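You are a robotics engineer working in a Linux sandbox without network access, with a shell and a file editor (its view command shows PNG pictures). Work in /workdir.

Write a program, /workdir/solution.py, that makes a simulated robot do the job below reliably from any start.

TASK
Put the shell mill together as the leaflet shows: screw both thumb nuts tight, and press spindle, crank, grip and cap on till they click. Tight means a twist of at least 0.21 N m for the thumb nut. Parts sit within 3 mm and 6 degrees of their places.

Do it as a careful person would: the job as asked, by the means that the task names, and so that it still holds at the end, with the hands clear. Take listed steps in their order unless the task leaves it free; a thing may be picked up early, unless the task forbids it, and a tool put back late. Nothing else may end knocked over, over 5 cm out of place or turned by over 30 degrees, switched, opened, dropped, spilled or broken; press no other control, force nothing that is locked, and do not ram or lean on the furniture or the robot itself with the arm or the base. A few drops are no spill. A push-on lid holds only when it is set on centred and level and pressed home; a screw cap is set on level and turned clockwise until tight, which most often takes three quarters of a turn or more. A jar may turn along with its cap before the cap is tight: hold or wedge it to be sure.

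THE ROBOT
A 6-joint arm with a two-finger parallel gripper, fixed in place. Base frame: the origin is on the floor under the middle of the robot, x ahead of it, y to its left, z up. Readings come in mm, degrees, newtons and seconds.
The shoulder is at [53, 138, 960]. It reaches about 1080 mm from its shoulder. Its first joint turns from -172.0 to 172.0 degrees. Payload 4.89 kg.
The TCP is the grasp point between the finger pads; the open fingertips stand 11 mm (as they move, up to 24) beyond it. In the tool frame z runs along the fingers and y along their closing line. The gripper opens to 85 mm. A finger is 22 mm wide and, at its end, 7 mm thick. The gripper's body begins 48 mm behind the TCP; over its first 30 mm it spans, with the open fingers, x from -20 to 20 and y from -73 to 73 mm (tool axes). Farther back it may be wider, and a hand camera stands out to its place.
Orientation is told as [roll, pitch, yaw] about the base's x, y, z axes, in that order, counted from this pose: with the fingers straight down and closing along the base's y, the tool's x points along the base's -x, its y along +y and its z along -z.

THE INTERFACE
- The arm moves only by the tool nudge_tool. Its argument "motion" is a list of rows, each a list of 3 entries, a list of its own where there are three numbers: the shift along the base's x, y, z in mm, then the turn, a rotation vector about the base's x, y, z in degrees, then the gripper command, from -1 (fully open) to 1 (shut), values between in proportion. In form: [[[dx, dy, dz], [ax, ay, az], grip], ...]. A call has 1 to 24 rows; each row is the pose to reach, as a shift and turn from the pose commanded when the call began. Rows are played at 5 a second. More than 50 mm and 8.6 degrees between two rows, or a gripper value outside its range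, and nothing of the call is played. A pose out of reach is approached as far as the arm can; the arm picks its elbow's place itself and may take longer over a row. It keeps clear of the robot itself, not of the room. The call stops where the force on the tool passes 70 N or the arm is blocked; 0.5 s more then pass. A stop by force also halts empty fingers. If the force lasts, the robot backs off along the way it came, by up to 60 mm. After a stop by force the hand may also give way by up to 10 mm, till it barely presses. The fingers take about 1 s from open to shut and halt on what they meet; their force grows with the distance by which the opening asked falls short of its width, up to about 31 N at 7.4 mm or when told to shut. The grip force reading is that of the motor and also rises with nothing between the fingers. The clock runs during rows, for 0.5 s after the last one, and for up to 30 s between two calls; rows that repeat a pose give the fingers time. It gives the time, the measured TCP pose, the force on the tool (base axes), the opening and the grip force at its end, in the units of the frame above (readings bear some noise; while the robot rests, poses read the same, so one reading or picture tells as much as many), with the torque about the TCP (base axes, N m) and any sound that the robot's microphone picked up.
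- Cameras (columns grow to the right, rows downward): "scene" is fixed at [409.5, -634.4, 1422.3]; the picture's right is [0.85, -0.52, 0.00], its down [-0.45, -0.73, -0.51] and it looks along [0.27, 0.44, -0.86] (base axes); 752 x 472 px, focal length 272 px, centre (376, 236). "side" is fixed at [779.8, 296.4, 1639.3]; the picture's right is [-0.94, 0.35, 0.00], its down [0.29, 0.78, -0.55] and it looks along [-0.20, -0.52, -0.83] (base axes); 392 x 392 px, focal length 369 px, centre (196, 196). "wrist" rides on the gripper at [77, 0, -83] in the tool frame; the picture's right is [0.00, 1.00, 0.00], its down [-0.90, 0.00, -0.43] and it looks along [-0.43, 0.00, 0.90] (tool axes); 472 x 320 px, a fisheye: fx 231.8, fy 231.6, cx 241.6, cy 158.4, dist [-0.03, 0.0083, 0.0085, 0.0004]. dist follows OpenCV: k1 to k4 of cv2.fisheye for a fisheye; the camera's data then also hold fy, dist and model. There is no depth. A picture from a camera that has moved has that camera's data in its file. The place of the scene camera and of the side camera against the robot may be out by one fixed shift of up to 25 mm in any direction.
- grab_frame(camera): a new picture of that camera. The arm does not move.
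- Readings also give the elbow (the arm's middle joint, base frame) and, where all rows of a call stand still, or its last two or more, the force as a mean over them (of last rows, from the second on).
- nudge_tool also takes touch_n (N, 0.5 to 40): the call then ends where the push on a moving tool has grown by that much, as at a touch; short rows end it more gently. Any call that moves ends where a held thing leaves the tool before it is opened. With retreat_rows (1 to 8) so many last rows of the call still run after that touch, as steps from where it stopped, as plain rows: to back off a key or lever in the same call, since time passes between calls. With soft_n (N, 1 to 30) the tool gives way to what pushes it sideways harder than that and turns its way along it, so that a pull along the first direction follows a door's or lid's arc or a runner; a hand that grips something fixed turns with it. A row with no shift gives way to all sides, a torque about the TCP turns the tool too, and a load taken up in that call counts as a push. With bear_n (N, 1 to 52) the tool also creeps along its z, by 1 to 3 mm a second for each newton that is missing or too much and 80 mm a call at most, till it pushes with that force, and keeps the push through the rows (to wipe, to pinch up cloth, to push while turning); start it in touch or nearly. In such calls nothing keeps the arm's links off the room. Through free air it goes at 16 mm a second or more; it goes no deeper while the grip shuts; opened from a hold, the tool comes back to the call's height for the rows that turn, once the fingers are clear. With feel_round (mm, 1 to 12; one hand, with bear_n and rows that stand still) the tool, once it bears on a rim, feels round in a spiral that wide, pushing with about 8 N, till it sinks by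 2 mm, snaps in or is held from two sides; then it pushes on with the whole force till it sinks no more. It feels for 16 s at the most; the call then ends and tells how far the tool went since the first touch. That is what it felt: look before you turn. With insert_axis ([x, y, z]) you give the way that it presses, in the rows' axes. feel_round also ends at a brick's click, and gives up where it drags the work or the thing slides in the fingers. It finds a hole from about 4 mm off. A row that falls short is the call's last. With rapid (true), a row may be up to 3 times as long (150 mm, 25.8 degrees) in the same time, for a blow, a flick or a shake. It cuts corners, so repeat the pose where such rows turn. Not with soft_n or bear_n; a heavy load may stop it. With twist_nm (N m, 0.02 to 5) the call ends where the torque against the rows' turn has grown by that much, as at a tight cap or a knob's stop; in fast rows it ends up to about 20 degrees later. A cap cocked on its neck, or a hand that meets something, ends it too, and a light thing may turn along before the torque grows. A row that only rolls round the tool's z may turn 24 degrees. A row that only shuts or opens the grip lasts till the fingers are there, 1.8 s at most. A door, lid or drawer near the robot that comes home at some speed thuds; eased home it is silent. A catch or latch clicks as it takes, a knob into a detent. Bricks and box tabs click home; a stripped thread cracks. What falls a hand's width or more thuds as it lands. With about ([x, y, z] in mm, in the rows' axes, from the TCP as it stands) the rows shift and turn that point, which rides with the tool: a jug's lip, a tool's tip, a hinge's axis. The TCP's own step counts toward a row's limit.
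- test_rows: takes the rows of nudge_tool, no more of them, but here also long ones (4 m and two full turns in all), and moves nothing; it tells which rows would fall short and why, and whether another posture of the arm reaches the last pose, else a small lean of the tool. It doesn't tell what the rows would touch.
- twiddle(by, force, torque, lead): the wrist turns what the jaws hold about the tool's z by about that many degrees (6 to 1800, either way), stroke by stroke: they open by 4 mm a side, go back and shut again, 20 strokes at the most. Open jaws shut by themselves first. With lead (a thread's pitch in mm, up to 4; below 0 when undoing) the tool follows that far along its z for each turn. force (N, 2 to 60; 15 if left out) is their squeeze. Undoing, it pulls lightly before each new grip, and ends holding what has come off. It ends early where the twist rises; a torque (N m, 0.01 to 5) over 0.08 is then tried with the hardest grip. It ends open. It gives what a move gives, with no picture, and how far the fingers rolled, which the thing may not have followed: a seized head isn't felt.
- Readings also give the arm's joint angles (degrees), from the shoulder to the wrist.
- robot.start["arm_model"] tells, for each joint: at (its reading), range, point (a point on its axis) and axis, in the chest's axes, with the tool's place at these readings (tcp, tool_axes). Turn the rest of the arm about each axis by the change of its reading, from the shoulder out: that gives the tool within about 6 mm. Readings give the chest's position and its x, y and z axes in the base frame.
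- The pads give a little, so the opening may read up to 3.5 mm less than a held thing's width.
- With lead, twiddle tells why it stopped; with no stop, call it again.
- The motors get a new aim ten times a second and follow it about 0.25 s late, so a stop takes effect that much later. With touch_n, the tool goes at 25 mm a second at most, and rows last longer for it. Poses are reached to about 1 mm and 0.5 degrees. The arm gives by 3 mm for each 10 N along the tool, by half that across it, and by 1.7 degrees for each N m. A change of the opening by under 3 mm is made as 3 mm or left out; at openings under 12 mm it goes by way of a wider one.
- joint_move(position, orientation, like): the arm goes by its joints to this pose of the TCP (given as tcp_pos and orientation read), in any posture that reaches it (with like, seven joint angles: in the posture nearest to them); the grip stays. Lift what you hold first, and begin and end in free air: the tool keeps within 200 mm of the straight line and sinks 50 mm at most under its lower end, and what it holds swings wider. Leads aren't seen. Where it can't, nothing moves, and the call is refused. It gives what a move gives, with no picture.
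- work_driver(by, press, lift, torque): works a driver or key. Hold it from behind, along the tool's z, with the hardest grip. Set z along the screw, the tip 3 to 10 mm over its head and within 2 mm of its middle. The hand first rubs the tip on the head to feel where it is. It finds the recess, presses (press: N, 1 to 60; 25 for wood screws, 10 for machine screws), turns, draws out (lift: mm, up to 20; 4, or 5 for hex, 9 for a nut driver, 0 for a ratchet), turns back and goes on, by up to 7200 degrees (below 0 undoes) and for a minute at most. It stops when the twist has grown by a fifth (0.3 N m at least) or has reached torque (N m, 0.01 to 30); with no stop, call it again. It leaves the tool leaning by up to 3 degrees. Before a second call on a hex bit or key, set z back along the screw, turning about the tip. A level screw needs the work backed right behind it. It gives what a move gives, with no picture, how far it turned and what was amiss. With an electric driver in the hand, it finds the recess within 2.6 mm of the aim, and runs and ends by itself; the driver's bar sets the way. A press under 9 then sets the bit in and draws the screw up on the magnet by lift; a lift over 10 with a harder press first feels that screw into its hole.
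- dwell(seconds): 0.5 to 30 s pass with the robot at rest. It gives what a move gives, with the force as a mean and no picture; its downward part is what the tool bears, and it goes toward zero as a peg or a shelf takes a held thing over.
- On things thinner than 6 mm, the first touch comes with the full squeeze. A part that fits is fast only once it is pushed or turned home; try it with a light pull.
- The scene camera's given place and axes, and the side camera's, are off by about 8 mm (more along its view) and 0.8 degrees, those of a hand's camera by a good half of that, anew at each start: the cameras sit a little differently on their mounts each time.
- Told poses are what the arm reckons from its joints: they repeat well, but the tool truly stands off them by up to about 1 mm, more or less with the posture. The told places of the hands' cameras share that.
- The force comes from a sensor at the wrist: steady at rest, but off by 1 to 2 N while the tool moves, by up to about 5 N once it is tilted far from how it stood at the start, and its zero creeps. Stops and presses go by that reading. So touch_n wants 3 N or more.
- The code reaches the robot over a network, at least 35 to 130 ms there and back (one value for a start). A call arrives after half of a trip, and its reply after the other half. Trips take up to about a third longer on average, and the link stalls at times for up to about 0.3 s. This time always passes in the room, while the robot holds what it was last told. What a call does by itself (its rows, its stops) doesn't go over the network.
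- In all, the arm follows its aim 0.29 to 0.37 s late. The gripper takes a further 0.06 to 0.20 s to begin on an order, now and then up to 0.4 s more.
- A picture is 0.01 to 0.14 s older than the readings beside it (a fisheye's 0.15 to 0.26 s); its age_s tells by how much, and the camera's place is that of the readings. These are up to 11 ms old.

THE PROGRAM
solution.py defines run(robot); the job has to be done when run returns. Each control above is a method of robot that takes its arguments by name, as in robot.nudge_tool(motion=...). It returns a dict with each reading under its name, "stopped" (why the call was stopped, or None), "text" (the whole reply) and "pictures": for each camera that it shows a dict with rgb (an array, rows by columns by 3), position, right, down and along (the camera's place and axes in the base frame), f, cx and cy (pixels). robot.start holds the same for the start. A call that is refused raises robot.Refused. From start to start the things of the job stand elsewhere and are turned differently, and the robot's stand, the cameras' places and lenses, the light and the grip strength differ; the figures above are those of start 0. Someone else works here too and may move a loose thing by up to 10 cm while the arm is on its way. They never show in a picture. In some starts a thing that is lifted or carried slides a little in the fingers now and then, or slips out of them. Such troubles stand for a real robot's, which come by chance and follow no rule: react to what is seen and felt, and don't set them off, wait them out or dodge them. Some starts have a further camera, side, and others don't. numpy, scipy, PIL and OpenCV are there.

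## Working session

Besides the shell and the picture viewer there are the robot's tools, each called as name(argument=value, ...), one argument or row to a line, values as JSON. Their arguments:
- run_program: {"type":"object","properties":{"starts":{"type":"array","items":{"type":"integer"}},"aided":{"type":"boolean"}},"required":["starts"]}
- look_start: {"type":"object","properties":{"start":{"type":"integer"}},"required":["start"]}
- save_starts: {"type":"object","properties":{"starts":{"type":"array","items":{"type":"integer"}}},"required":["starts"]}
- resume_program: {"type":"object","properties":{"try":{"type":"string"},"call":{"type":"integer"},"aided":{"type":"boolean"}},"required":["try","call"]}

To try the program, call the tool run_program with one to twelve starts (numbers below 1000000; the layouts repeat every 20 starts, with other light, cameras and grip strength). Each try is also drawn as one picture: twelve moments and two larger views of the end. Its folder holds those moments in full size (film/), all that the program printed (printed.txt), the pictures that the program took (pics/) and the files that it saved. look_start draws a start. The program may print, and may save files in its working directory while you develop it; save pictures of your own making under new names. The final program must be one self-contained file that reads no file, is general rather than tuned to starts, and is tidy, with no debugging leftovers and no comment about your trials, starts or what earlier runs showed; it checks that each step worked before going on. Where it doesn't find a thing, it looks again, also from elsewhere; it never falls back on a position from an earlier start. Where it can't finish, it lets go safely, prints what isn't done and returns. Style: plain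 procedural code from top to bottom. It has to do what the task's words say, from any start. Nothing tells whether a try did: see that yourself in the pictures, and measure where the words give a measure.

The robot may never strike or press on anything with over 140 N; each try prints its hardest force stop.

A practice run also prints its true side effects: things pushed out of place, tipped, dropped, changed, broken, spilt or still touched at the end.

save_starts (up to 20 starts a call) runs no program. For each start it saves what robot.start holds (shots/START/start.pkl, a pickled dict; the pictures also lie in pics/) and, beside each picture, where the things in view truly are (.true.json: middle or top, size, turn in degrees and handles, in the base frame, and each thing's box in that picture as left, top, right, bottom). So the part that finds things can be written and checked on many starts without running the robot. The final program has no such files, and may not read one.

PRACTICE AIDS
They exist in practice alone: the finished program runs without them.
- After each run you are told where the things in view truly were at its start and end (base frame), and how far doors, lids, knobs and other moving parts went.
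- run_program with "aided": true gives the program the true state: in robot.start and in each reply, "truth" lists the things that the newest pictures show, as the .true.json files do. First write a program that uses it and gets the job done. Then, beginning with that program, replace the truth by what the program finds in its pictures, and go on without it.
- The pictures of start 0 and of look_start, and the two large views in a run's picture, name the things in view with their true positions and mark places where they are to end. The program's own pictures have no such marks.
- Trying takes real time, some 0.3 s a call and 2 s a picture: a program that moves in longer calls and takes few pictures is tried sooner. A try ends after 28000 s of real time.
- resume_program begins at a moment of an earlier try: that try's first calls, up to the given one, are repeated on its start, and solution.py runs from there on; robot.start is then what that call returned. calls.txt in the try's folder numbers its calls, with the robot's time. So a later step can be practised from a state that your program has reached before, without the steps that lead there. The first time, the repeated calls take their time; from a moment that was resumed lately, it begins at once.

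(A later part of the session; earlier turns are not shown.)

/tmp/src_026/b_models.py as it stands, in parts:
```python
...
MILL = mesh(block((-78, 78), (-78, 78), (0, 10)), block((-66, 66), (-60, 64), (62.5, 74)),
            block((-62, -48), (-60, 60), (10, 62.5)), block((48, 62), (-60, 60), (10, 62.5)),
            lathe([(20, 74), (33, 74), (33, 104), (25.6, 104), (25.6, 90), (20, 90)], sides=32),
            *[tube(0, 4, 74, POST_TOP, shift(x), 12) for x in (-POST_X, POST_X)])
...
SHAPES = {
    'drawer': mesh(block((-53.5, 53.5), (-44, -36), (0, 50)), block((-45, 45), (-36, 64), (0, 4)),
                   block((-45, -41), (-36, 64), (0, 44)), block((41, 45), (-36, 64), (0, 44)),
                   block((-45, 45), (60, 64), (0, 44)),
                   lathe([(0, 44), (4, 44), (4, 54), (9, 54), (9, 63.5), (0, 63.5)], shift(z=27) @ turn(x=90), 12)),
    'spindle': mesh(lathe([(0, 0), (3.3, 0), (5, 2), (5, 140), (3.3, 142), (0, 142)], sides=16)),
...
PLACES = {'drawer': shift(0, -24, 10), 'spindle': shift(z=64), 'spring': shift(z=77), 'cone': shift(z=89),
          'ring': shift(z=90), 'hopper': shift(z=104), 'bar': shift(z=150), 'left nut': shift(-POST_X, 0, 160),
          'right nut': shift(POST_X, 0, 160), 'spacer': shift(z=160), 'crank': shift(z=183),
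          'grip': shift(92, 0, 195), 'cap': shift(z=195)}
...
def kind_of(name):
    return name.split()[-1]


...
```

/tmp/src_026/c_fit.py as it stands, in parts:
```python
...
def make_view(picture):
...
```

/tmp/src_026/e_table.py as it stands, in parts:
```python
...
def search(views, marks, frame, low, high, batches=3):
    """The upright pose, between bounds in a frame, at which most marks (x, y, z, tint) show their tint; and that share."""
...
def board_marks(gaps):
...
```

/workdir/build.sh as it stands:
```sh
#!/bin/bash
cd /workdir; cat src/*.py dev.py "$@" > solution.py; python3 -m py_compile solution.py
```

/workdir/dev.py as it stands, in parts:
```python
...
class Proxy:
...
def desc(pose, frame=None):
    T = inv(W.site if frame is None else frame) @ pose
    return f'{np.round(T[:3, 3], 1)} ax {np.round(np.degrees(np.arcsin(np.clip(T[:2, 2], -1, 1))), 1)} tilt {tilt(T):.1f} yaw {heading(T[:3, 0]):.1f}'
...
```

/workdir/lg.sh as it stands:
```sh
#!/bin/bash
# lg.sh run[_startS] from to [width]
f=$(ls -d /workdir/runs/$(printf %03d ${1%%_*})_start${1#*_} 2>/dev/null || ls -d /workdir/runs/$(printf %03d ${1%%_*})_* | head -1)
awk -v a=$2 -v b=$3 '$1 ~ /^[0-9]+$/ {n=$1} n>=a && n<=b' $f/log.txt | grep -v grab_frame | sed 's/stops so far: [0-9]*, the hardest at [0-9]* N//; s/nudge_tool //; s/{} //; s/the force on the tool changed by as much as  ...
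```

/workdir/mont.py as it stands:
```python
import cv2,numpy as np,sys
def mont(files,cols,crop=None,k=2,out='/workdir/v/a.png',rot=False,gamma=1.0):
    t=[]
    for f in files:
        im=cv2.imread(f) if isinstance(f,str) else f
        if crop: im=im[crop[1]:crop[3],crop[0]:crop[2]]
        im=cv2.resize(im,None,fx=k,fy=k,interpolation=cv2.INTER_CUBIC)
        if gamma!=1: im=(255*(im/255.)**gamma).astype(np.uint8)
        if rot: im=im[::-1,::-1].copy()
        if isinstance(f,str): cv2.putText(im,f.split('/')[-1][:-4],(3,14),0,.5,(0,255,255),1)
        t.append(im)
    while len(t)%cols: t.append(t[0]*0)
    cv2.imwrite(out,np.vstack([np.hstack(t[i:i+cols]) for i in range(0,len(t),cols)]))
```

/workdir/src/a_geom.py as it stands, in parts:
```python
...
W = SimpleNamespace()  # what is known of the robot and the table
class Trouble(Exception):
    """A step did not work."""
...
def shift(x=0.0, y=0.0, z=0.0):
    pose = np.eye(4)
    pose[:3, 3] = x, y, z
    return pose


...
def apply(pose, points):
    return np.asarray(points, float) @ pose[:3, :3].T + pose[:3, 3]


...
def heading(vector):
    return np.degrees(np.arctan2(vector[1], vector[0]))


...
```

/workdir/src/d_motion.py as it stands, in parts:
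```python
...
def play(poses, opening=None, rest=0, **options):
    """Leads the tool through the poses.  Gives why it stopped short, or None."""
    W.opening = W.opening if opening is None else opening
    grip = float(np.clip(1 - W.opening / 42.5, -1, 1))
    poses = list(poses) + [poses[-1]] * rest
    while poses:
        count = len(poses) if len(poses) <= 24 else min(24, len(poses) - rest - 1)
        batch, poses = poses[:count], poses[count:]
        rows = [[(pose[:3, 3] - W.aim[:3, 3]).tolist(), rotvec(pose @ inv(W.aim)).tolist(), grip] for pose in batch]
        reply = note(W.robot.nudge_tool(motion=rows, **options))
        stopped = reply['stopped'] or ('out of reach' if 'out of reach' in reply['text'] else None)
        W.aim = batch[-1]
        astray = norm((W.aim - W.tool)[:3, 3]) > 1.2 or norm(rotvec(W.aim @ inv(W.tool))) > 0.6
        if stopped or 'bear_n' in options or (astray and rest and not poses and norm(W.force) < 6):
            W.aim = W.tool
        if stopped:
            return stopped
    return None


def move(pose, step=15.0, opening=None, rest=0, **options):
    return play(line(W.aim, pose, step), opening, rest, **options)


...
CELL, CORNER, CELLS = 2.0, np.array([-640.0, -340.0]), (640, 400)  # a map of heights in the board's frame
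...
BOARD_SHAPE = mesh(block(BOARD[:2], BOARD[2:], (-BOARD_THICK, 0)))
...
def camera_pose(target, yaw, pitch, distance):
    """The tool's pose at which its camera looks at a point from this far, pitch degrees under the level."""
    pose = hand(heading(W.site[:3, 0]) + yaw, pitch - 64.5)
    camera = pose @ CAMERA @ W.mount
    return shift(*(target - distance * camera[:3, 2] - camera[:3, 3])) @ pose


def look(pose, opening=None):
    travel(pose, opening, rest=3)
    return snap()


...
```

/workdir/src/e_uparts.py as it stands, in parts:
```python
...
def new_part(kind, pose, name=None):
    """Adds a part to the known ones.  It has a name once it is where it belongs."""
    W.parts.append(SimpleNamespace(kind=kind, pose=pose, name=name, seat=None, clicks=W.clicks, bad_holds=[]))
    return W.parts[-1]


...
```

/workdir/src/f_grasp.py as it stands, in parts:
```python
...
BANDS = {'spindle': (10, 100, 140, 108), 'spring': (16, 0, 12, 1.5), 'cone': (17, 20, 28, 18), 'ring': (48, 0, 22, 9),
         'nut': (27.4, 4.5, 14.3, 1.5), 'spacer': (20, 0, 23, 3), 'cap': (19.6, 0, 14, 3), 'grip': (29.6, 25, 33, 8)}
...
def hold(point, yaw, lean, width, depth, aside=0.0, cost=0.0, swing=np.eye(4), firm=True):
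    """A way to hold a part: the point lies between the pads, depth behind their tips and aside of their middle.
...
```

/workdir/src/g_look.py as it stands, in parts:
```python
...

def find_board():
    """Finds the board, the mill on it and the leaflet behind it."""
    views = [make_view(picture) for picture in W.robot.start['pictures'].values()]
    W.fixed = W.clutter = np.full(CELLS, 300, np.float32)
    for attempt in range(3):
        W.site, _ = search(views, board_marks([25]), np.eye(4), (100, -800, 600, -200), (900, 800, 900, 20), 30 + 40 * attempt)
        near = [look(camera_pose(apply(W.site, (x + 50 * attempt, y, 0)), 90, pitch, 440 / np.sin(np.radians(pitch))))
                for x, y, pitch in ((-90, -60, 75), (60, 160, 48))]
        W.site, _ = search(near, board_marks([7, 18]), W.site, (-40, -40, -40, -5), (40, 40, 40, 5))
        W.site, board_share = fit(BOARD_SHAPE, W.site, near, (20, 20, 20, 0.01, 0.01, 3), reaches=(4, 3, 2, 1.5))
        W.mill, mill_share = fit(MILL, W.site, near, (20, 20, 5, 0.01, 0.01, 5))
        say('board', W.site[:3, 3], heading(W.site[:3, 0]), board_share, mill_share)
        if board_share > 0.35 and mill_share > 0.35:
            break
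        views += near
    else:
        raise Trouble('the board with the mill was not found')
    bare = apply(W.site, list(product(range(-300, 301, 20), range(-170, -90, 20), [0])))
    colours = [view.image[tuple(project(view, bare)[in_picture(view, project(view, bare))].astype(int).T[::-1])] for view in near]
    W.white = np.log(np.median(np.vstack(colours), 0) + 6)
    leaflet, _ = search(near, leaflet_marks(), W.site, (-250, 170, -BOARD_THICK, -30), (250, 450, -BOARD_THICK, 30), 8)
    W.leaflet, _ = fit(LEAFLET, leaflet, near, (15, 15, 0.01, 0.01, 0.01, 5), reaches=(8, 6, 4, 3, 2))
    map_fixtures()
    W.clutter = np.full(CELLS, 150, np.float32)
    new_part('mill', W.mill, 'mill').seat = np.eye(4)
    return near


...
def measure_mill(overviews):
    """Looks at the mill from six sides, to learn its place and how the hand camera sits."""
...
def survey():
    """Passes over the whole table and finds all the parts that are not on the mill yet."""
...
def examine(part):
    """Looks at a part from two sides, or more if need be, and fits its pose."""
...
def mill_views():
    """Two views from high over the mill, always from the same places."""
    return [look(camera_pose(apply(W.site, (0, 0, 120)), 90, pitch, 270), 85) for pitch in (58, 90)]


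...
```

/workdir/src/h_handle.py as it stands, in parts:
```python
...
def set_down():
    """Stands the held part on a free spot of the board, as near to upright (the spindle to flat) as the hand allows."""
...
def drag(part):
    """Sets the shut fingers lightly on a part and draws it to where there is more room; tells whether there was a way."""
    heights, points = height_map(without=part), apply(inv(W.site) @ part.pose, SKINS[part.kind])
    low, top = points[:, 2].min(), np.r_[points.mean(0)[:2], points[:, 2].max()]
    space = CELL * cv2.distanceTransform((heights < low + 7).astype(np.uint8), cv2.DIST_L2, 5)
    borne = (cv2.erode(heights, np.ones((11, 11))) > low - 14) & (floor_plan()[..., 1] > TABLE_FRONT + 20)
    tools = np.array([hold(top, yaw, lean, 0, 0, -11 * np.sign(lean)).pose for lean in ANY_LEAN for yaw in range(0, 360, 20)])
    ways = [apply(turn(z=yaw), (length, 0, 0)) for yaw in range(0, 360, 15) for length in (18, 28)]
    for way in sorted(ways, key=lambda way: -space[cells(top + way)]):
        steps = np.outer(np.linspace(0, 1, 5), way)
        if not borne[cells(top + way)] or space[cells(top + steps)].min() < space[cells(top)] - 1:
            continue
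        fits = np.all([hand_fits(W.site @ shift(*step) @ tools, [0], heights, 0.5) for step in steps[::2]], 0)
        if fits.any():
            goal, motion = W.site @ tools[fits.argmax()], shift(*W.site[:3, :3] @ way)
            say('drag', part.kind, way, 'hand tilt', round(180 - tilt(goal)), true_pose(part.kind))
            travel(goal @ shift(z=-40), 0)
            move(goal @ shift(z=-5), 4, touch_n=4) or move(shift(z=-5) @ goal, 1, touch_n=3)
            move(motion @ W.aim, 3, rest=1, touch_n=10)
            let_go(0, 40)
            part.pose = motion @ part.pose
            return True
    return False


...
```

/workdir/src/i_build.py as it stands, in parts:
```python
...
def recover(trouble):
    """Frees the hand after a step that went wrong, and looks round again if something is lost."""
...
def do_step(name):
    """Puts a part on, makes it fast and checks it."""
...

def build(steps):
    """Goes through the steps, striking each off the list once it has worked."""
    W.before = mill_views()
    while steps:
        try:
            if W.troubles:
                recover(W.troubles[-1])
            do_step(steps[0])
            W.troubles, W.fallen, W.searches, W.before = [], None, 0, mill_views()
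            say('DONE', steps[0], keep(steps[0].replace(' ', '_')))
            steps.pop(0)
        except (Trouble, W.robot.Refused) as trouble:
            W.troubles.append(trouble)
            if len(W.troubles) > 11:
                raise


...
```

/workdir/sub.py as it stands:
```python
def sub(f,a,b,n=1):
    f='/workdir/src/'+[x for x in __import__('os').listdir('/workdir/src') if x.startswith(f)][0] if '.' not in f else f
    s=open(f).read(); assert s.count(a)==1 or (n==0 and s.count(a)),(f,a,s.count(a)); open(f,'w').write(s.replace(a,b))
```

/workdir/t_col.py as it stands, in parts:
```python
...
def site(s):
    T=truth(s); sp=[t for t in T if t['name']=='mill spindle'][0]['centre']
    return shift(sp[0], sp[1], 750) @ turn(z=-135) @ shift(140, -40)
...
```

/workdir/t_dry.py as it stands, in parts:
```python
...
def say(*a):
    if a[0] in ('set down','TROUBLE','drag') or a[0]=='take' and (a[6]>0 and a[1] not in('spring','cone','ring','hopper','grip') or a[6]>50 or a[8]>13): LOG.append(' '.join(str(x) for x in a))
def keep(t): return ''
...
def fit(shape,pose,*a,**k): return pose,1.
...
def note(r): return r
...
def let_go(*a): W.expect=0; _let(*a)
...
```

```bash
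cd /workdir && cat > /tmp/p2.py <<'E'
from sub import sub
sub('h_', '''    tools = np.array([hold(top, yaw, lean, 0, 0, -11 * np.sign(lean)).pose for lean in ANY_LEAN for yaw in range(0, 360, 20)])
''', '''    tools = np.array([hold(top + aside, yaw, lean, 0, 0, -11 * np.sign(lean)).pose
                      for aside in ((0, 0, 0), (5, 0, 0), (-5, 0, 0), (0, 5, 0), (0, -5, 0))
                      for lean in ANY_LEAN for yaw in range(0, 360, 20)])
''')
sub('g_', '''def find_board():
    """Finds the board, the mill on it and the leaflet behind it."""
    views = [make_view(picture) for picture in W.robot.start['pictures'].values()]
    W.fixed = W.clutter = np.full(CELLS, 300, np.float32)
    for attempt in range(3):
        W.site, _ = search(views, board_marks([25]), np.eye(4), (100, -800, 600, -200), (900, 800, 900, 20), 30 + 40 * attempt)
        near = [look(camera_pose(apply(W.site, (x + 50 * attempt, y, 0)), 90, pitch, 440 / np.sin(np.radians(pitch))))
                for x, y, pitch in ((-90, -60, 75), (60, 160, 48))]
        W.site, _ = search(near, board_marks([7, 18]), W.site, (-40, -40, -40, -5), (40, 40, 40, 5))
        W.site, board_share = fit(BOARD_SHAPE, W.site, near, (20, 20, 20, 0.01, 0.01, 3), reaches=(4, 3, 2, 1.5))
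        W.mill, mill_share = fit(MILL, W.site, near, (20, 20, 5, 0.01, 0.01, 5))
        say('board', W.site[:3, 3], heading(W.site[:3, 0]), board_share, mill_share)
        if board_share > 0.35 and mill_share > 0.35:
            break
        views += near
    else:
        raise Trouble('the board with the mill was not found')
''', '''def find_board(views, attempt):
    """Finds the board, the mill on it and the leaflet behind it.  Takes two closer views and adds them to the others."""
    W.parts, W.mount = [], np.eye(4)
    W.fixed = W.clutter = np.full(CELLS, 300, np.float32)
    W.site, _ = search(views, board_marks([25]), np.eye(4), (100, -800, 600, -200), (900, 800, 900, 20), 30 + 40 * attempt)
    near = [look(camera_pose(apply(W.site, (x + 40 * attempt, y, 0)), 90, pitch, 440 / np.sin(np.radians(pitch))))
            for x, y, pitch in ((-90, -60, 75), (60, 160, 48))]
    views += near
    W.site, _ = search(near, board_marks([7, 18]), W.site, (-40, -40, -40, -5), (40, 40, 40, 5))
    W.site, board_share = fit(BOARD_SHAPE, W.site, near, (20, 20, 20, 0.01, 0.01, 3), reaches=(4, 3, 2, 1.5))
    W.mill, mill_share = fit(MILL, W.site, near, (20, 20, 5, 0.01, 0.01, 5))
    say('board', W.site[:3, 3], heading(W.site[:3, 0]), board_share, mill_share)
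    if min(board_share, mill_share) < 0.35:
        raise Trouble('the board with the mill was not found')
''')
sub('g_', '''    new_part('mill', W.mill, 'mill').seat = np.eye(4)
    return near
''', '''    new_part('mill', W.mill, 'mill').seat = np.eye(4)
''')
s = open('src/i_build.py').read()
s = s[:s.index('def build(steps):')]
open('src/i_build.py', 'w').write(s)
open('src/j_run.py', 'w').write('''# ---------------------------------------------------------------- the job

def begin(robot):
    W.robot, W.arm, W.chest = robot, robot.start['arm_model'], shift(*robot.start['chest position'])
    W.bias, W.mount, W.opening, W.clicks, W.surveys = np.zeros(3), np.eye(4), 85.0, 0, 0
    W.parts, W.misses, W.troubles, W.held, W.fallen, W.searches = [], [], [], None, None, 0
    W.random = np.random.default_rng(0)
    note(robot.start)
    W.aim = W.tool


def get_bearings():
    """Finds and measures the mill, from other places if need be, and then finds the parts."""
    views = [make_view(picture) for picture in W.robot.start['pictures'].values()]
    for attempt in range(4):
        try:
            find_board(views, attempt)
            measure_mill(views[-2:])
            survey()
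            W.before = mill_views()
            return
        except (Trouble, W.robot.Refused):
            say('TROUBLE', traceback.format_exc())
            if attempt == 3:
                raise


def build(steps):
    """Goes through the steps, striking each off the list once it has worked."""
    while steps:
        try:
            if W.troubles:
                recover(W.troubles[-1])
            do_step(steps[0])
            W.troubles, W.fallen, W.searches, W.before = [], None, 0, mill_views()
            say('DONE', steps[0], keep(steps[0].replace(' ', '_')))
            steps.pop(0)
        except (Trouble, W.robot.Refused) as trouble:
            W.troubles.append(trouble)
            if len(W.troubles) > 11:
                raise


def withdraw():
    """Puts down whatever is still in the fingers, and lifts the hand clear."""
    if W.held:
        try:
            set_down()
        except (Trouble, W.robot.Refused):
            move(shift(z=-350) @ W.aim, 5, touch_n=5)
            let_go(W.width + 10)
    move(shift(z=60) @ W.aim, 10, rest=1, touch_n=10)


def run(robot):
    begin(robot)
    steps = list(PLACES)
    try:
        get_bearings()
        build(steps)
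        print('The mill is put together.')
    except Exception as error:
        say('FAILED', traceback.format_exc())
        print(f'Gave up: {error}. Not done: {", ".join(steps)}.')
    withdraw()
''')
E
PYTHONPATH=. python3 /tmp/p2.py && cat > main_dev.py <<'E'
_run = run
def run(robot): _run(Proxy(robot))
E
cat > exp_drag.py <<'E'
_run, _fetch = run, fetch
def fetch(name):
    if name in ('spring', 'cone', 'ring', 'left nut', 'spacer', 'grip', 'cap') and not W.troubles:
        part = next(p for p in W.parts if p.kind == kind_of(name) and not p.name); examine(part)
        drag(part); say('dragged', desc(part.pose)); examine(part)
    return _fetch(name)
def run(robot): _run(Proxy(robot))
E
./build.sh main_dev.py; grep -n "find_board\|measure_mill" t_*.py | cut -c1-80 | head; export OMP_NUM_THREADS=1; python3 t_deck.py 1 spring cone  > /tmp/a.txt 2>&1 & python3 t_deck.py 2 nut spacer > /tmp/b.txt 2>&1; wait; cat /tmp/a.txt /tmp/b.txt
```

```text
spring G -[41 -9] G G -dG[-54  18] -dG[-30  41] -dG[ 31 -39] -dG[ 36 -34] G -dG[27 41] -[17 37] -dG[-2 48] G -dG[48 21]
cone -dg[ 40 -37] -dG[ 62 -28] -dG[-48 -32] G -dG[52 24] G G G G G G G G G
nut G G -[ 1 47] G -[22 43] -dG[-35 -44] -[-5 48] G -dG[ 58 -30] -dG[-57 -22] -dG[-60 -22] G -[-23 -50] -[  3 -55]
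spacer G G -[ 14 -46] -[59 14] G G G -dG[30 57] G -[-1 50] -dG[-48 -33] G -[ 51 -25] -dG[-53  30]
```

```bash
cd /workdir && python3 - <<'E'
from sub import sub
sub('h_', '''                      for aside in ((0, 0, 0), (5, 0, 0), (-5, 0, 0), (0, 5, 0), (0, -5, 0))
''', '''                      for aside in SHAPES[part.kind].size.min() / 2.5 * np.array([(0, 0, 0), *np.eye(2, 3), *-np.eye(2, 3)])
''')
E
cat > exp_drag.py <<'E'
def run(robot):
    global ANY_LEAN
    begin(Proxy(robot)); get_bearings()
    for i, part in enumerate([p for p in W.parts if p.kind in BANDS and p.kind != 'spindle']):
        try:
            ANY_LEAN = [(0,), (35,), (-20,), (48,)][i % 4]
            examine(part); before = desc(part.pose)
            ok = drag(part); say('dragged', part.kind, ok, before, '->', desc(part.pose)); examine(part)
        except Trouble as t: say('TROUBLE', t)
E
./build.sh exp_drag.py
```

```text
(no output)
```

run_program(
  starts=[61,65],
  aided=true,
)

```text
start 61: the program ran to its end; ended at 347 s after 148 calls; force stops 0; side effects: sm cone is still touched; picture: runs/027_start61/film.png
truly, at the start (base frame, mm): mill drawer middle [661.0, -111.0, 772.0], turned -23.0 degrees; coil spring middle [378.0, -187.0, 756.0], turned 75.0 degrees; cone burr middle [438.0, -174.0, 764.0], turned -63.0 degrees; ring burr middle [496.0, -55.0, 761.0], turned -95.0 degrees; red hopper middle [298.0, -576.0, 773.0], turned 70.0 degrees; bridge bar middle [240.0, -474.0, 755.0], turned -135.0 degrees; blue spacer middle [158.0, -661.0, 749.0], turned 132.0 degrees; mill spindle middle [537.0, -325.0, 821.0], turned -135.0 degrees; thumb nut middle [144.0, -634.0, 747.0], turned 51.0 degrees; thumb nut middle [188.0, -557.0, 757.0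], turned -152.0 degrees; crank arm middle [156.0, -373.0, 756.0], turned -86.0 degrees; crank grip middle [110.0, -568.0, 764.0], turned 140.0 degrees; spindle cap middle [360.0, -282.0, 758.0], turned 74.0 degrees; mill box middle [410.0, -396.0, 839.0], turned -135.0 degrees; white board middle [375.0, -361.0, 759.0], turned -135.0 degrees
truly, at the end (base frame, mm): mill drawer middle [661.0, -111.0, 772.0], turned -23.0 degrees; coil spring middle [378.0, -187.0, 756.0], turned 75.0 degrees; cone burr middle [379.0, -175.0, 780.0], turned -33.0 degrees; ring burr middle [494.0, -53.0, 761.0], turned -102.0 degrees; red hopper middle [298.0, -576.0, 773.0], turned 70.0 degrees; bridge bar middle [240.0, -474.0, 755.0], turned -135.0 degrees; blue spacer middle [157.0, -662.0, 749.0], turned 132.0 degrees; mill spindle middle [537.0, -325.0, 821.0], turned -135.0 degrees; thumb nut middle [143.0, -634.0, 747.0], turned 51.0 degrees; thumb nut middle [188.0, -557.0, 757.0], turned -152.0 degrees; crank arm middle [156.0, -373.0, 756.0], turned -86.0 degrees; crank grip middle [113.0, -562.0, 764.0], turned 74.0 degrees; spindle cap middle [348.0, -269.0, 760.0], turned 29.0 degrees; white board middle [375.0, -361.0, 759.0], turned -135.0 degrees; mill box middle [410.0, -396.0, 839.0], turned -135.0 degrees

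start 65: the program ran to its end; ended at 357 s after 155 calls; force stops 0; side effects: none; picture: runs/027_start65/film.png
truly, at the start (base frame, mm): mill drawer middle [674.0, -18.0, 773.0], turned 125.0 degrees; coil spring middle [431.0, -94.0, 746.0], turned -147.0 degrees; cone burr middle [399.0, -199.0, 764.0], turned -74.0 degrees; ring burr middle [808.0, -122.0, 751.0], turned -8.0 degrees; red hopper middle [272.0, -596.0, 773.0], turned -24.0 degrees; bridge bar middle [315.0, -385.0, 755.0], turned 40.0 degrees; blue spacer middle [228.0, -415.0, 762.0], turned -33.0 degrees; mill spindle middle [608.0, -255.0, 821.0], turned -135.0 degrees; thumb nut middle [190.0, -526.0, 752.0], turned -39.0 degrees; thumb nut middle [238.0, -496.0, 757.0], turned -18.0 degrees; crank arm middle [272.0, -343.0, 765.0], turned -135.0 degrees; crank grip middle [108.0, -419.0, 760.0], turned 143.0 degrees; spindle cap middle [752.0, -180.0, 758.0], turned 126.0 degrees; mill box middle [481.0, -325.0, 839.0], turned -135.0 degrees; white board middle [445.0, -290.0, 759.0], turned -135.0 degrees
truly, at the end (base frame, mm): mill drawer middle [674.0, -18.0, 773.0], turned 125.0 degrees; coil spring middle [431.0, -92.0, 746.0], turned -146.0 degrees; cone burr middle [400.0, -199.0, 764.0], turned -67.0 degrees; ring burr middle [817.0, -112.0, 751.0], turned -8.0 degrees; red hopper middle [272.0, -596.0, 773.0], turned -24.0 degrees; bridge bar middle [315.0, -385.0, 755.0], turned 40.0 degrees; blue spacer middle [228.0, -415.0, 762.0], turned -35.0 degrees; mill spindle middle [608.0, -255.0, 821.0], turned -135.0 degrees; thumb nut middle [190.0, -526.0, 752.0], turned -38.0 degrees; thumb nut middle [238.0, -496.0, 757.0], turned -17.0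 degrees; crank arm middle [272.0, -343.0, 765.0], turned -135.0 degrees; crank grip middle [108.0, -420.0, 760.0], turned 143.0 degrees; spindle cap middle [752.0, -180.0, 758.0], turned 126.0 degrees; white board middle [445.0, -290.0, 759.0], turned -135.0 degrees; mill box middle [481.0, -325.0, 839.0], turned -135.0 degrees
```

```bash
cd /workdir && for s in 61 65; do grep -E -A2 '# dragged|TROUBLE' runs/027_start$s/log.txt | grep -E 'dragged|TROUBLE' | cut -c1-170; grep -E '# examine' runs/027_start$s/log.txt | cut -c1-130; done; ./lg.sh 27_61 33 46 150
```

```text
   # dragged nut True [273.1 -43.3  -0.1] ax [-0. -0.] tilt 0.0 yaw 11.1 -> [292.9 -23.5  -0.1] ax [-0. -0.] tilt 0.0 yaw 11.1
   # dragged nut True [357.8 -20.6 -10. ] ax [-0. -0.] tilt 0.0 yaw 0.1 -> [377.6 -40.4 -10. ] ax [-0. -0.] tilt 0.0 yaw 0.1
   # dragged grip True [ 333.  -111.3   10.2] ax [-10.2  74.4] tilt 78.3 yaw 114.1 -> [ 347.  -135.6   10.2] ax [-10.2  74.4] tilt 78.3 yaw 114.1
   # dragged spacer True [356.8   9.4  -1.4] ax [86.6 -3.2] tilt 88.8 yaw -1.7 -> [370.8  33.6  -1.4] ax [86.6 -3.2] tilt 88.8 yaw -1.7
   # TROUBLE the spacer is not where it was seen
   # dragged cap True [ -43.  -115.9   -0. ] ax [-0. -0.] tilt 0.0 yaw 15.2 -> [ -50.3 -143.    -0. ] ax [-0. -0.] tilt 0.0 yaw 15.2
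   # dragged ring True [-300.2 -179.8   -0.1] ax [-0. -0.] tilt 0.0 yaw -1.6 -> [-314.2 -204.    -0.1] ax [-0. -0.] tilt 0.0 yaw -1.6
   # dragged cone True [-175.1 -136.7    0. ] ax [-0. -0.] tilt 0.0 yaw -6.2 -> [-194.9 -116.9    0. ] ax [-0. -0.] tilt 0.0 yaw -6.2
   # TROUBLE the cone is not where it was seen
   # TROUBLE the spring is not where it was seen
   # examine nut [273.1 -43.3  -0.1] ax [-0. -0.] tilt 0.0 yaw 11.1 [0.72 0.68] gap -0.1 TRUTH-off [ 0.5  0.2 -0.7] tilt 0  
   # examine nut [272.8 -43.6   0. ] ax [-0. -0.] tilt 0.0 yaw -10.1 [0.67 0.71] gap 0.0 TRUTH-off [ 0.7  0.5 -0.8] tilt 0  
   # examine nut [357.8 -20.6 -10. ] ax [-0. -0.] tilt 0.0 yaw 0.1 [0.66 0.75] gap 0.0 TRUTH-off [ 1.3  0.8 -0.8] tilt 0  
   # examine nut [358.3 -20.6 -10.1] ax [-0. -0.] tilt 0.0 yaw -10.5 [0.79 0.66] gap -0.1 TRUTH-off [ 1.5  0.1 -0.7] tilt 0  
   # examine grip [ 333.  -111.3   10.2] ax [-10.2  74.4] tilt 78.3 yaw 114.1 [0.88 0.89] gap -0.6 TRUTH-off [ 0.6 -0.5 -0.8] tilt
   # examine grip [ 332.8 -111.5   11. ] ax [-10.   76.5] tilt 81.0 yaw 111.0 [0.81 0.77] gap 0.1 TRUTH-off [ 0.7 -0.6 -0.7] tilt 
   # examine spacer [356.8   9.4  -1.4] ax [86.6 -3.2] tilt 88.8 yaw -1.7 [0.78 0.78] gap -1.3 TRUTH-off [-0.1  0.5 -0.4] tilt 90 
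   # examine spacer [356.8  10.5  -0.9] ax [85.2 -4.8] tilt 89.3 yaw 81.9 [0.56 0.57] gap -0.8 TRUTH-off [ 1.4 -0.3 -0.8] tilt 90 
   # examine spacer [379.5  20.2  -3. ] ax [-82.6   2.2] tilt 82.9 yaw 131.1 [0.53 0.39 0.29] gap -2.8 TRUTH-off [  1.7 -11.5   0.
   # examine spacer [363.9  17.3  -0.2] ax [ 1.5 78.4] tilt 78.5 yaw 63.7 [0.12 0.34 0.6  0.39] gap 0.1 TRUTH-off [  5.5 -19.5  -3
   # examine cap [ -43.  -115.9   -0. ] ax [-0. -0.] tilt 0.0 yaw 15.2 [0.62 0.89] gap -0.0 TRUTH-off [ 0.4  0.1 -1. ] tilt 0  
   # examine cap [ -45.5 -124.9   10.7] ax [-17.3 -72.6] tilt 91.7 yaw 77.5 [0.8  0.76] gap 0.3 TRUTH-off [ 0.5 -0.5 -1. ] tilt 90
   # examine ring [-300.2 -179.8   -0.1] ax [-0. -0.] tilt 0.0 yaw -1.6 [0.73 0.72] gap -0.1 TRUTH-off [ 0.9 -0.3 -0.7] tilt 0  
   # examine ring [-300.2 -183.1   -0.1] ax [-0. -0.] tilt 0.0 yaw 1.6 [0.81 0.69] gap -0.1 TRUTH-off [ 0.9  0.2 -0.7] tilt 0  
   # examine cone [-175.1 -136.7    0. ] ax [-0. -0.] tilt 0.0 yaw -6.2 [0.7  0.72] gap 0.0 TRUTH-off [ 1.  -0.3 -0.7] tilt 0  
   # examine cone [-206.2 -118.8   16.4] ax [62.6  0.2] tilt 62.6 yaw -18.5 [0.65 0.33] gap 2.5 TRUTH-off [-15.   -7.6  22.5] tilt
   # examine cone [-198.9 -129.9   11.7] ax [ 3.1 62.8] tilt 63.0 yaw 105.9 [0.35 0.52 0.37] gap -2.3 TRUTH-off [  5.7 -16.8  27.4
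   # examine cone [-194.9 -119.9    4.1] ax [-27.9  16.8] tilt 33.3 yaw 124.7 [0.35 0.41 0.38 0.48] gap -4.5 TRUTH-off [23.1 -8.5 
   # examine spring [-123.3 -186.2    3.3] ax [ 8.8 78.6] tilt 82.9 yaw 36.9 [0.55 0.63] gap -4.6 TRUTH-off [-0.1 10.   1.4] tilt 
   # examine spring [-115.9 -171.1    3. ] ax [-29.7 -35.5] tilt 49.8 yaw -100.3 [0.51 0.45 0.51] gap -3.1 TRUTH-off [-3.7  4.4 -1
   # examine spring [-120.7 -176.9    6. ] ax [ 29.  -28.9] tilt 43.1 yaw -67.9 [0.33 0.44 0.41 0.47] gap 0.6 TRUTH-off [-4.8  9.6
   # dragged nut True [293.6 -52.5   0.1] ax [-0. -0.] tilt 0.0 yaw 25.2 -> [278.  -43.5   0.1] ax [-0. -0.] tilt 0.0 yaw 25.2
   # dragged nut True [342.9 -66.5  -1.8] ax [52.  -0.2] tilt 52.0 yaw -35.9 -> [370.9 -66.5  -1.8] ax [52.  -0.2] tilt 52.0 yaw -35.9
   # dragged grip True [ 338.8 -213.1   -0.7] ax [-23.9  46.5] tilt 56.2 yaw 141.9 -> [ 365.9 -220.4   -0.7] ax [-23.9  46.5] tilt 56.2 yaw 141.9
   # dragged spacer True [ 242.7 -116.7    0.1] ax [-0. -0.] tilt 0.0 yaw 3.3 -> [ 269.8 -123.9    0.1] ax [-0. -0.] tilt 0.0 yaw 3.3
   # dragged cap True [-293.8   92.4    0.3] ax [ 3.2 -3.1] tilt 4.5 yaw -2.8 -> [-266.7   85.1    0.3] ax [ 3.2 -3.1] tilt 4.5 yaw -2.8
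   # dragged ring True [-372.5   90.3  -10. ] ax [-0. -0.] tilt 0.0 yaw 5.4 -> [-400.5   90.3  -10. ] ax [-0. -0.] tilt 0.0 yaw 5.4
   # dragged cone True [ -29.8 -146.1    0. ] ax [-0. -0.] tilt 0.0 yaw -8.8 -> [ -29.8 -174.1    0. ] ax [-0. -0.] tilt 0.0 yaw -8.8
   # TROUBLE the cone is not where it was seen
   # dragged spring True [-127.6 -197.8   -9.9] ax [-0. -0.] tilt 0.0 yaw -7.0 -> [-151.9 -211.8   -9.9] ax [-0. -0.] tilt 0.0 yaw -7.0
   # examine nut [293.6 -52.5   0.1] ax [-0. -0.] tilt 0.0 yaw 25.2 [0.75 0.74] gap 0.1 TRUTH-off [ 0.4 -0.1 -0.4] tilt 0  
   # examine nut [293.4 -52.4   0.1] ax [-0. -0.] tilt 0.0 yaw -1.8 [0.77 0.72] gap 0.1 TRUTH-off [ 0.7 -0.2 -0.4] tilt 0  
   # examine nut [342.9 -66.5  -1.8] ax [52.  -0.2] tilt 52.0 yaw -35.9 [0.75 0.68] gap 0.5 TRUTH-off [ 0.5  0.8 -0.8] tilt 53  
   # examine nut [343.3 -66.2  -2.1] ax [50.3  0.3] tilt 50.3 yaw -10.9 [0.75 0.69] gap 0.6 TRUTH-off [ 0.2  0.5 -0.6] tilt 50  
   # examine grip [ 338.8 -213.1   -0.7] ax [-23.9  46.5] tilt 56.2 yaw 141.9 [0.84 0.85] gap 0.3 TRUTH-off [-0.2 -0.6 -0.6] tilt 
   # examine grip [ 333.5 -190.9  -13.3] ax [-13.   -2.4] tilt 13.2 yaw 6.7 [0.47 0.6 ] gap -15.5 TRUTH-off [ 2.2 -6.8  3.7] tilt 
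   # examine grip [ 338.7 -213.4   -0.4] ax [-24.4  46.3] tilt 56.4 yaw 134.5 [0.78 0.84 0.78] gap 0.4 TRUTH-off [ 0.8  0.4 -0.7] 
   # examine spacer [ 242.7 -116.7    0.1] ax [-0. -0.] tilt 0.0 yaw 3.3 [0.79 0.78] gap 0.1 TRUTH-off [0.7 0.  0.2] tilt 0  
   # examine spacer [ 243.3 -115.8    0.1] ax [-0. -0.] tilt 0.0 yaw 4.6 [0.73 0.88] gap 0.1 TRUTH-off [ 0.1 -0.8  0.2] tilt 0  
   # examine cap [-293.8   92.4    0.3] ax [ 3.2 -3.1] tilt 4.5 yaw -2.8 [0.77 0.74] gap -0.5 TRUTH-off [ 1.4 -0.5 -0.8] tilt 0  
   # examine cap [-292.9   91.3    1.1] ax [ 1.5 -2.4] tilt 2.8 yaw 2.6 [0.77 0.78] gap 0.6 TRUTH-off [ 0.8  0.5 -1.7] tilt 0  
   # examine ring [-372.5   90.3  -10. ] ax [-0. -0.] tilt 0.0 yaw 5.4 [0.79 0.78] gap 0.0 TRUTH-off [ 0.   0.3 -0.3] tilt 0  
   # examine ring [-385.9   90.6  -10. ] ax [-0. -0.] tilt 0.0 yaw -15.0 [0.78 0.78] gap 0.0 TRUTH-off [-0.  -0.6 -0.4] tilt 0  
   # examine cone [ -29.8 -146.1    0. ] ax [-0. -0.] tilt 0.0 yaw -8.8 [0.72 0.78] gap 0.0 TRUTH-off [-0.7 -0.4 -0.2] tilt 0  
   # examine cone [ -20.2 -188.9    8.3] ax [-4.9 70.8] tilt 71.5 yaw 91.0 [0.26 0.38] gap -6.6 TRUTH-off [-9.7 29.8  1.1] tilt 0 
   # examine cone [ -19.6 -188.2   14.2] ax [ 0.5 85. ] tilt 95.0 yaw -130.6 [0.6  0.19 0.21] gap -2.2 TRUTH-off [-11.7  28.3   1.
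   # examine spring [-127.6 -197.8   -9.9] ax [-0. -0.] tilt 0.0 yaw -7.0 [0.75 0.71] gap 0.1 TRUTH-off [-0.1  0.3 -0.2] tilt 0  
   # examine spring [-138.2 -209.7   -2.6] ax [37.6 49.7] tilt 77.8 yaw 44.8 [0.14 0.53] gap -0.4 TRUTH-off [ 5.4  6.2 -2.8] tilt 
   # examine spring [-129.1 -199.4   -7.2] ax [-10.   -1.9] tilt 10.2 yaw -8.2 [0.   0.59 0.72] gap 1.4 TRUTH-off [ 1.1  0.7 -2.7]
   # examine spring [-129.3 -198.    -9.9] ax [-0. -0.] tilt 0.0 yaw -10.5 [0.   0.58 0.47 0.72] gap 0.1 TRUTH-off [ 0.2 -0.9 -0.2
33 10 t 92.2 p [ 0. 32.5 282. ] F [ 0.8 -0.1 0.8] T [0.01, -0.12, -0.06] w 85.1 0.0 
35 15 t 96.3 p [300.8 -27.4 66. ] F [ 0.4 -0.1 -0.1] T [0.06, -0.06, -0.01] w 85.1 0.0 
37 12 t 99.7 p [265.2 -43.8 73.9] F [0.1 0.3 0.2] T [0.03, 0.0, -0.01] w 85.1 0.0 
 # examine nut [273.1 -43.3 -0.1] ax [-0. -0.] tilt 0.0 yaw 11.1 [0.72 0.68] gap -0.1 TRUTH-off [ 0.5 0.2 -0.7] tilt 0 
 # drag nut [19.8 19.8 0. ] hand tilt 0 [('nut', [359.1, -19.8, -3.5], 0, 51.0), ('nut', [273.5, -43.1, 6.5], 0, -152.0)]
39 6 t 102.7 p [272.9 -43.2 79.1] F [-0.1 0.2 -0.4] T [0.02, 0.03, -0.01] w 0.0 21.2 
40 9 {'touch_n': 4} t 105.3 p [273.1 -43.1 44.5] F [0.3 0.1 0.7] T [0.04, -0.02, 0.01] w 0.0 20.7 
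41 10 {'touch_n': 3} t 107.8 p [273.1 -43.4 37.4] F [0.2 0.1 0.4] T [0.02, 0.0, 0.0] w 0.0 21.0 stopped in row 9: TOUCH
42 11 {'touch_n': 10} t 110.8 p [292.5 -23.5 37.4] F [-0.4 -0.1 -0.3] T [-0.05, 0.04, 0.0] w 0.0 21.3 
43 3 t 112.2 p [292.4 -23.5 37.4] F [-0.4 0.3 -0.2] T [-0.02, 0.08, -0.01] w 0.0 21.1 
44 8 t 114.5 p [292. -23.8 77.5] F [ 0.2 0.4 -0.2] T [0.06, 0.01, -0.01] w 0.0 21.5 
 # dragged nut True [273.1 -43.3 -0.1] ax [-0. -0.] tilt 0.0 yaw 11.1 -> [292.9 -23.5 -0.1] ax [-0. -0.] tilt 0.0 yaw 11.1
45 9 t 117.2 p [324.8 -23.9 65.8] F [ 0.3 0.6 -1.1] T [0.16, -0.03, 0.04] w 0.0 20.7 
```

```bash
cd /workdir && grep -n '# drag cone' runs/027_start61/log.txt | cut -c1-120; awk '/# drag cone/{f=1} f&&n++<9' runs/027_start61/log.txt | sed 's/nudge_tool //; s/the force on the tool changed.*/TOUCH/' | cut -c1-170; awk '/# drag cap/{f=1} f&&n++<6' runs/027_start61/log.txt | sed 's/nudge_tool //; s/the force on the tool changed.*/TOUCH/' | cut -c1-170; python3 -c "
from mont import mont
import glob
P=sorted(glob.glob('runs/027_start61/pics/*_wrist.png'))
mont(P[-8:-5:2]+P[-1:],3,k=0.8,gamma=0.7)
"
```

```text
172:   # drag cone [-19.8  19.8   0. ] hand tilt 20 [('cone', [-174.1, -137.0, 13.5], 0, -63.0)]
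   # drag cone [-19.8  19.8   0. ] hand tilt 20 [('cone', [-174.1, -137.0, 13.5], 0, -63.0)]
127 13 {} t 299.5 p [-186.9 -136.6   92.2] F [ 0.6 -0.  -0.3] T [0.02, -0.04, -0.03] w 0.0 20.9 
128 9 {'touch_n': 4} t 302.1 p [-174.4 -137.2   59.6] F [-0.4  0.2  0.9] T [0.01, 0.03, -0.04] w 0.0 20.8 
129 10 {'touch_n': 3} t 304.7 p [-173.4 -136.8   52.3] F [0.1 0.9 0.2] T [0.05, 0.02, -0.04] w 0.0 18.7 stopped in row 10: TOUCH
130 11 {'touch_n': 10} t 307.6 p [-193.4 -116.9   52.2] F [ 0.1 -0.6 -0. ] T [-0.04, -0.11, 0.0] w 0.0 18.8 
131 3 {} t 309.1 p [-193.4 -117.    52.2] F [-0.1 -0.3 -0.3] T [-0.07, -0.05, -0.01] w 0.0 18.6 
132 8 {} t 311.4 p [-206.7 -117.3   89.9] F [ 0.3  0.1 -0.8] T [0.02, 0.0, -0.03] w 0.0 19.4 
   # dragged cone True [-175.1 -136.7    0. ] ax [-0. -0.] tilt 0.0 yaw -6.2 -> [-194.9 -116.9    0. ] ax [-0. -0.] tilt 0.0 yaw -6.2
133 12 {} t 314.8 p [-162.  -117.8   75.8] F [ 0.1  0.8 -2. ] T [0.13, 0.02, 0.07] w 0.0 19.2 
   # drag cap [ -7.25 -27.05   0.  ] hand tilt 0 [('cap', [-42.6, -115.8, 7.5], 0, 74.0)]
99 9 {} t 237.6 p [ -42.6 -115.6   81.2] F [ 0.4  0.3 -0.8] T [0.06, -0.02, 0.0] w 0.0 21.0 
100 9 {'touch_n': 4} t 240.2 p [ -42.7 -115.8   46.4] F [ 0.1 -0.1  0. ] T [-0.01, -0.01, 0.01] w 0.0 21.2 
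101 10 {'touch_n': 3} t 242.5 p [ -42.6 -115.7   40.4] F [ 0.2 -0.2  0.1] T [0.03, -0.04, 0.01] w 0.0 21.2 stopped in row 9: TOUCH
102 11 {'touch_n': 10} t 245.5 p [ -50.5 -142.8   40.4] F [ 0.7  0.6 -0.3] T [0.12, -0.03, 0.01] w 0.0 21.0 
103 3 {} t 246.9 p [ -50.5 -142.8   40.4] F [ 0.8  0.4 -0.2] T [0.12, -0.06, 0.01] w 0.0 21.0 
```

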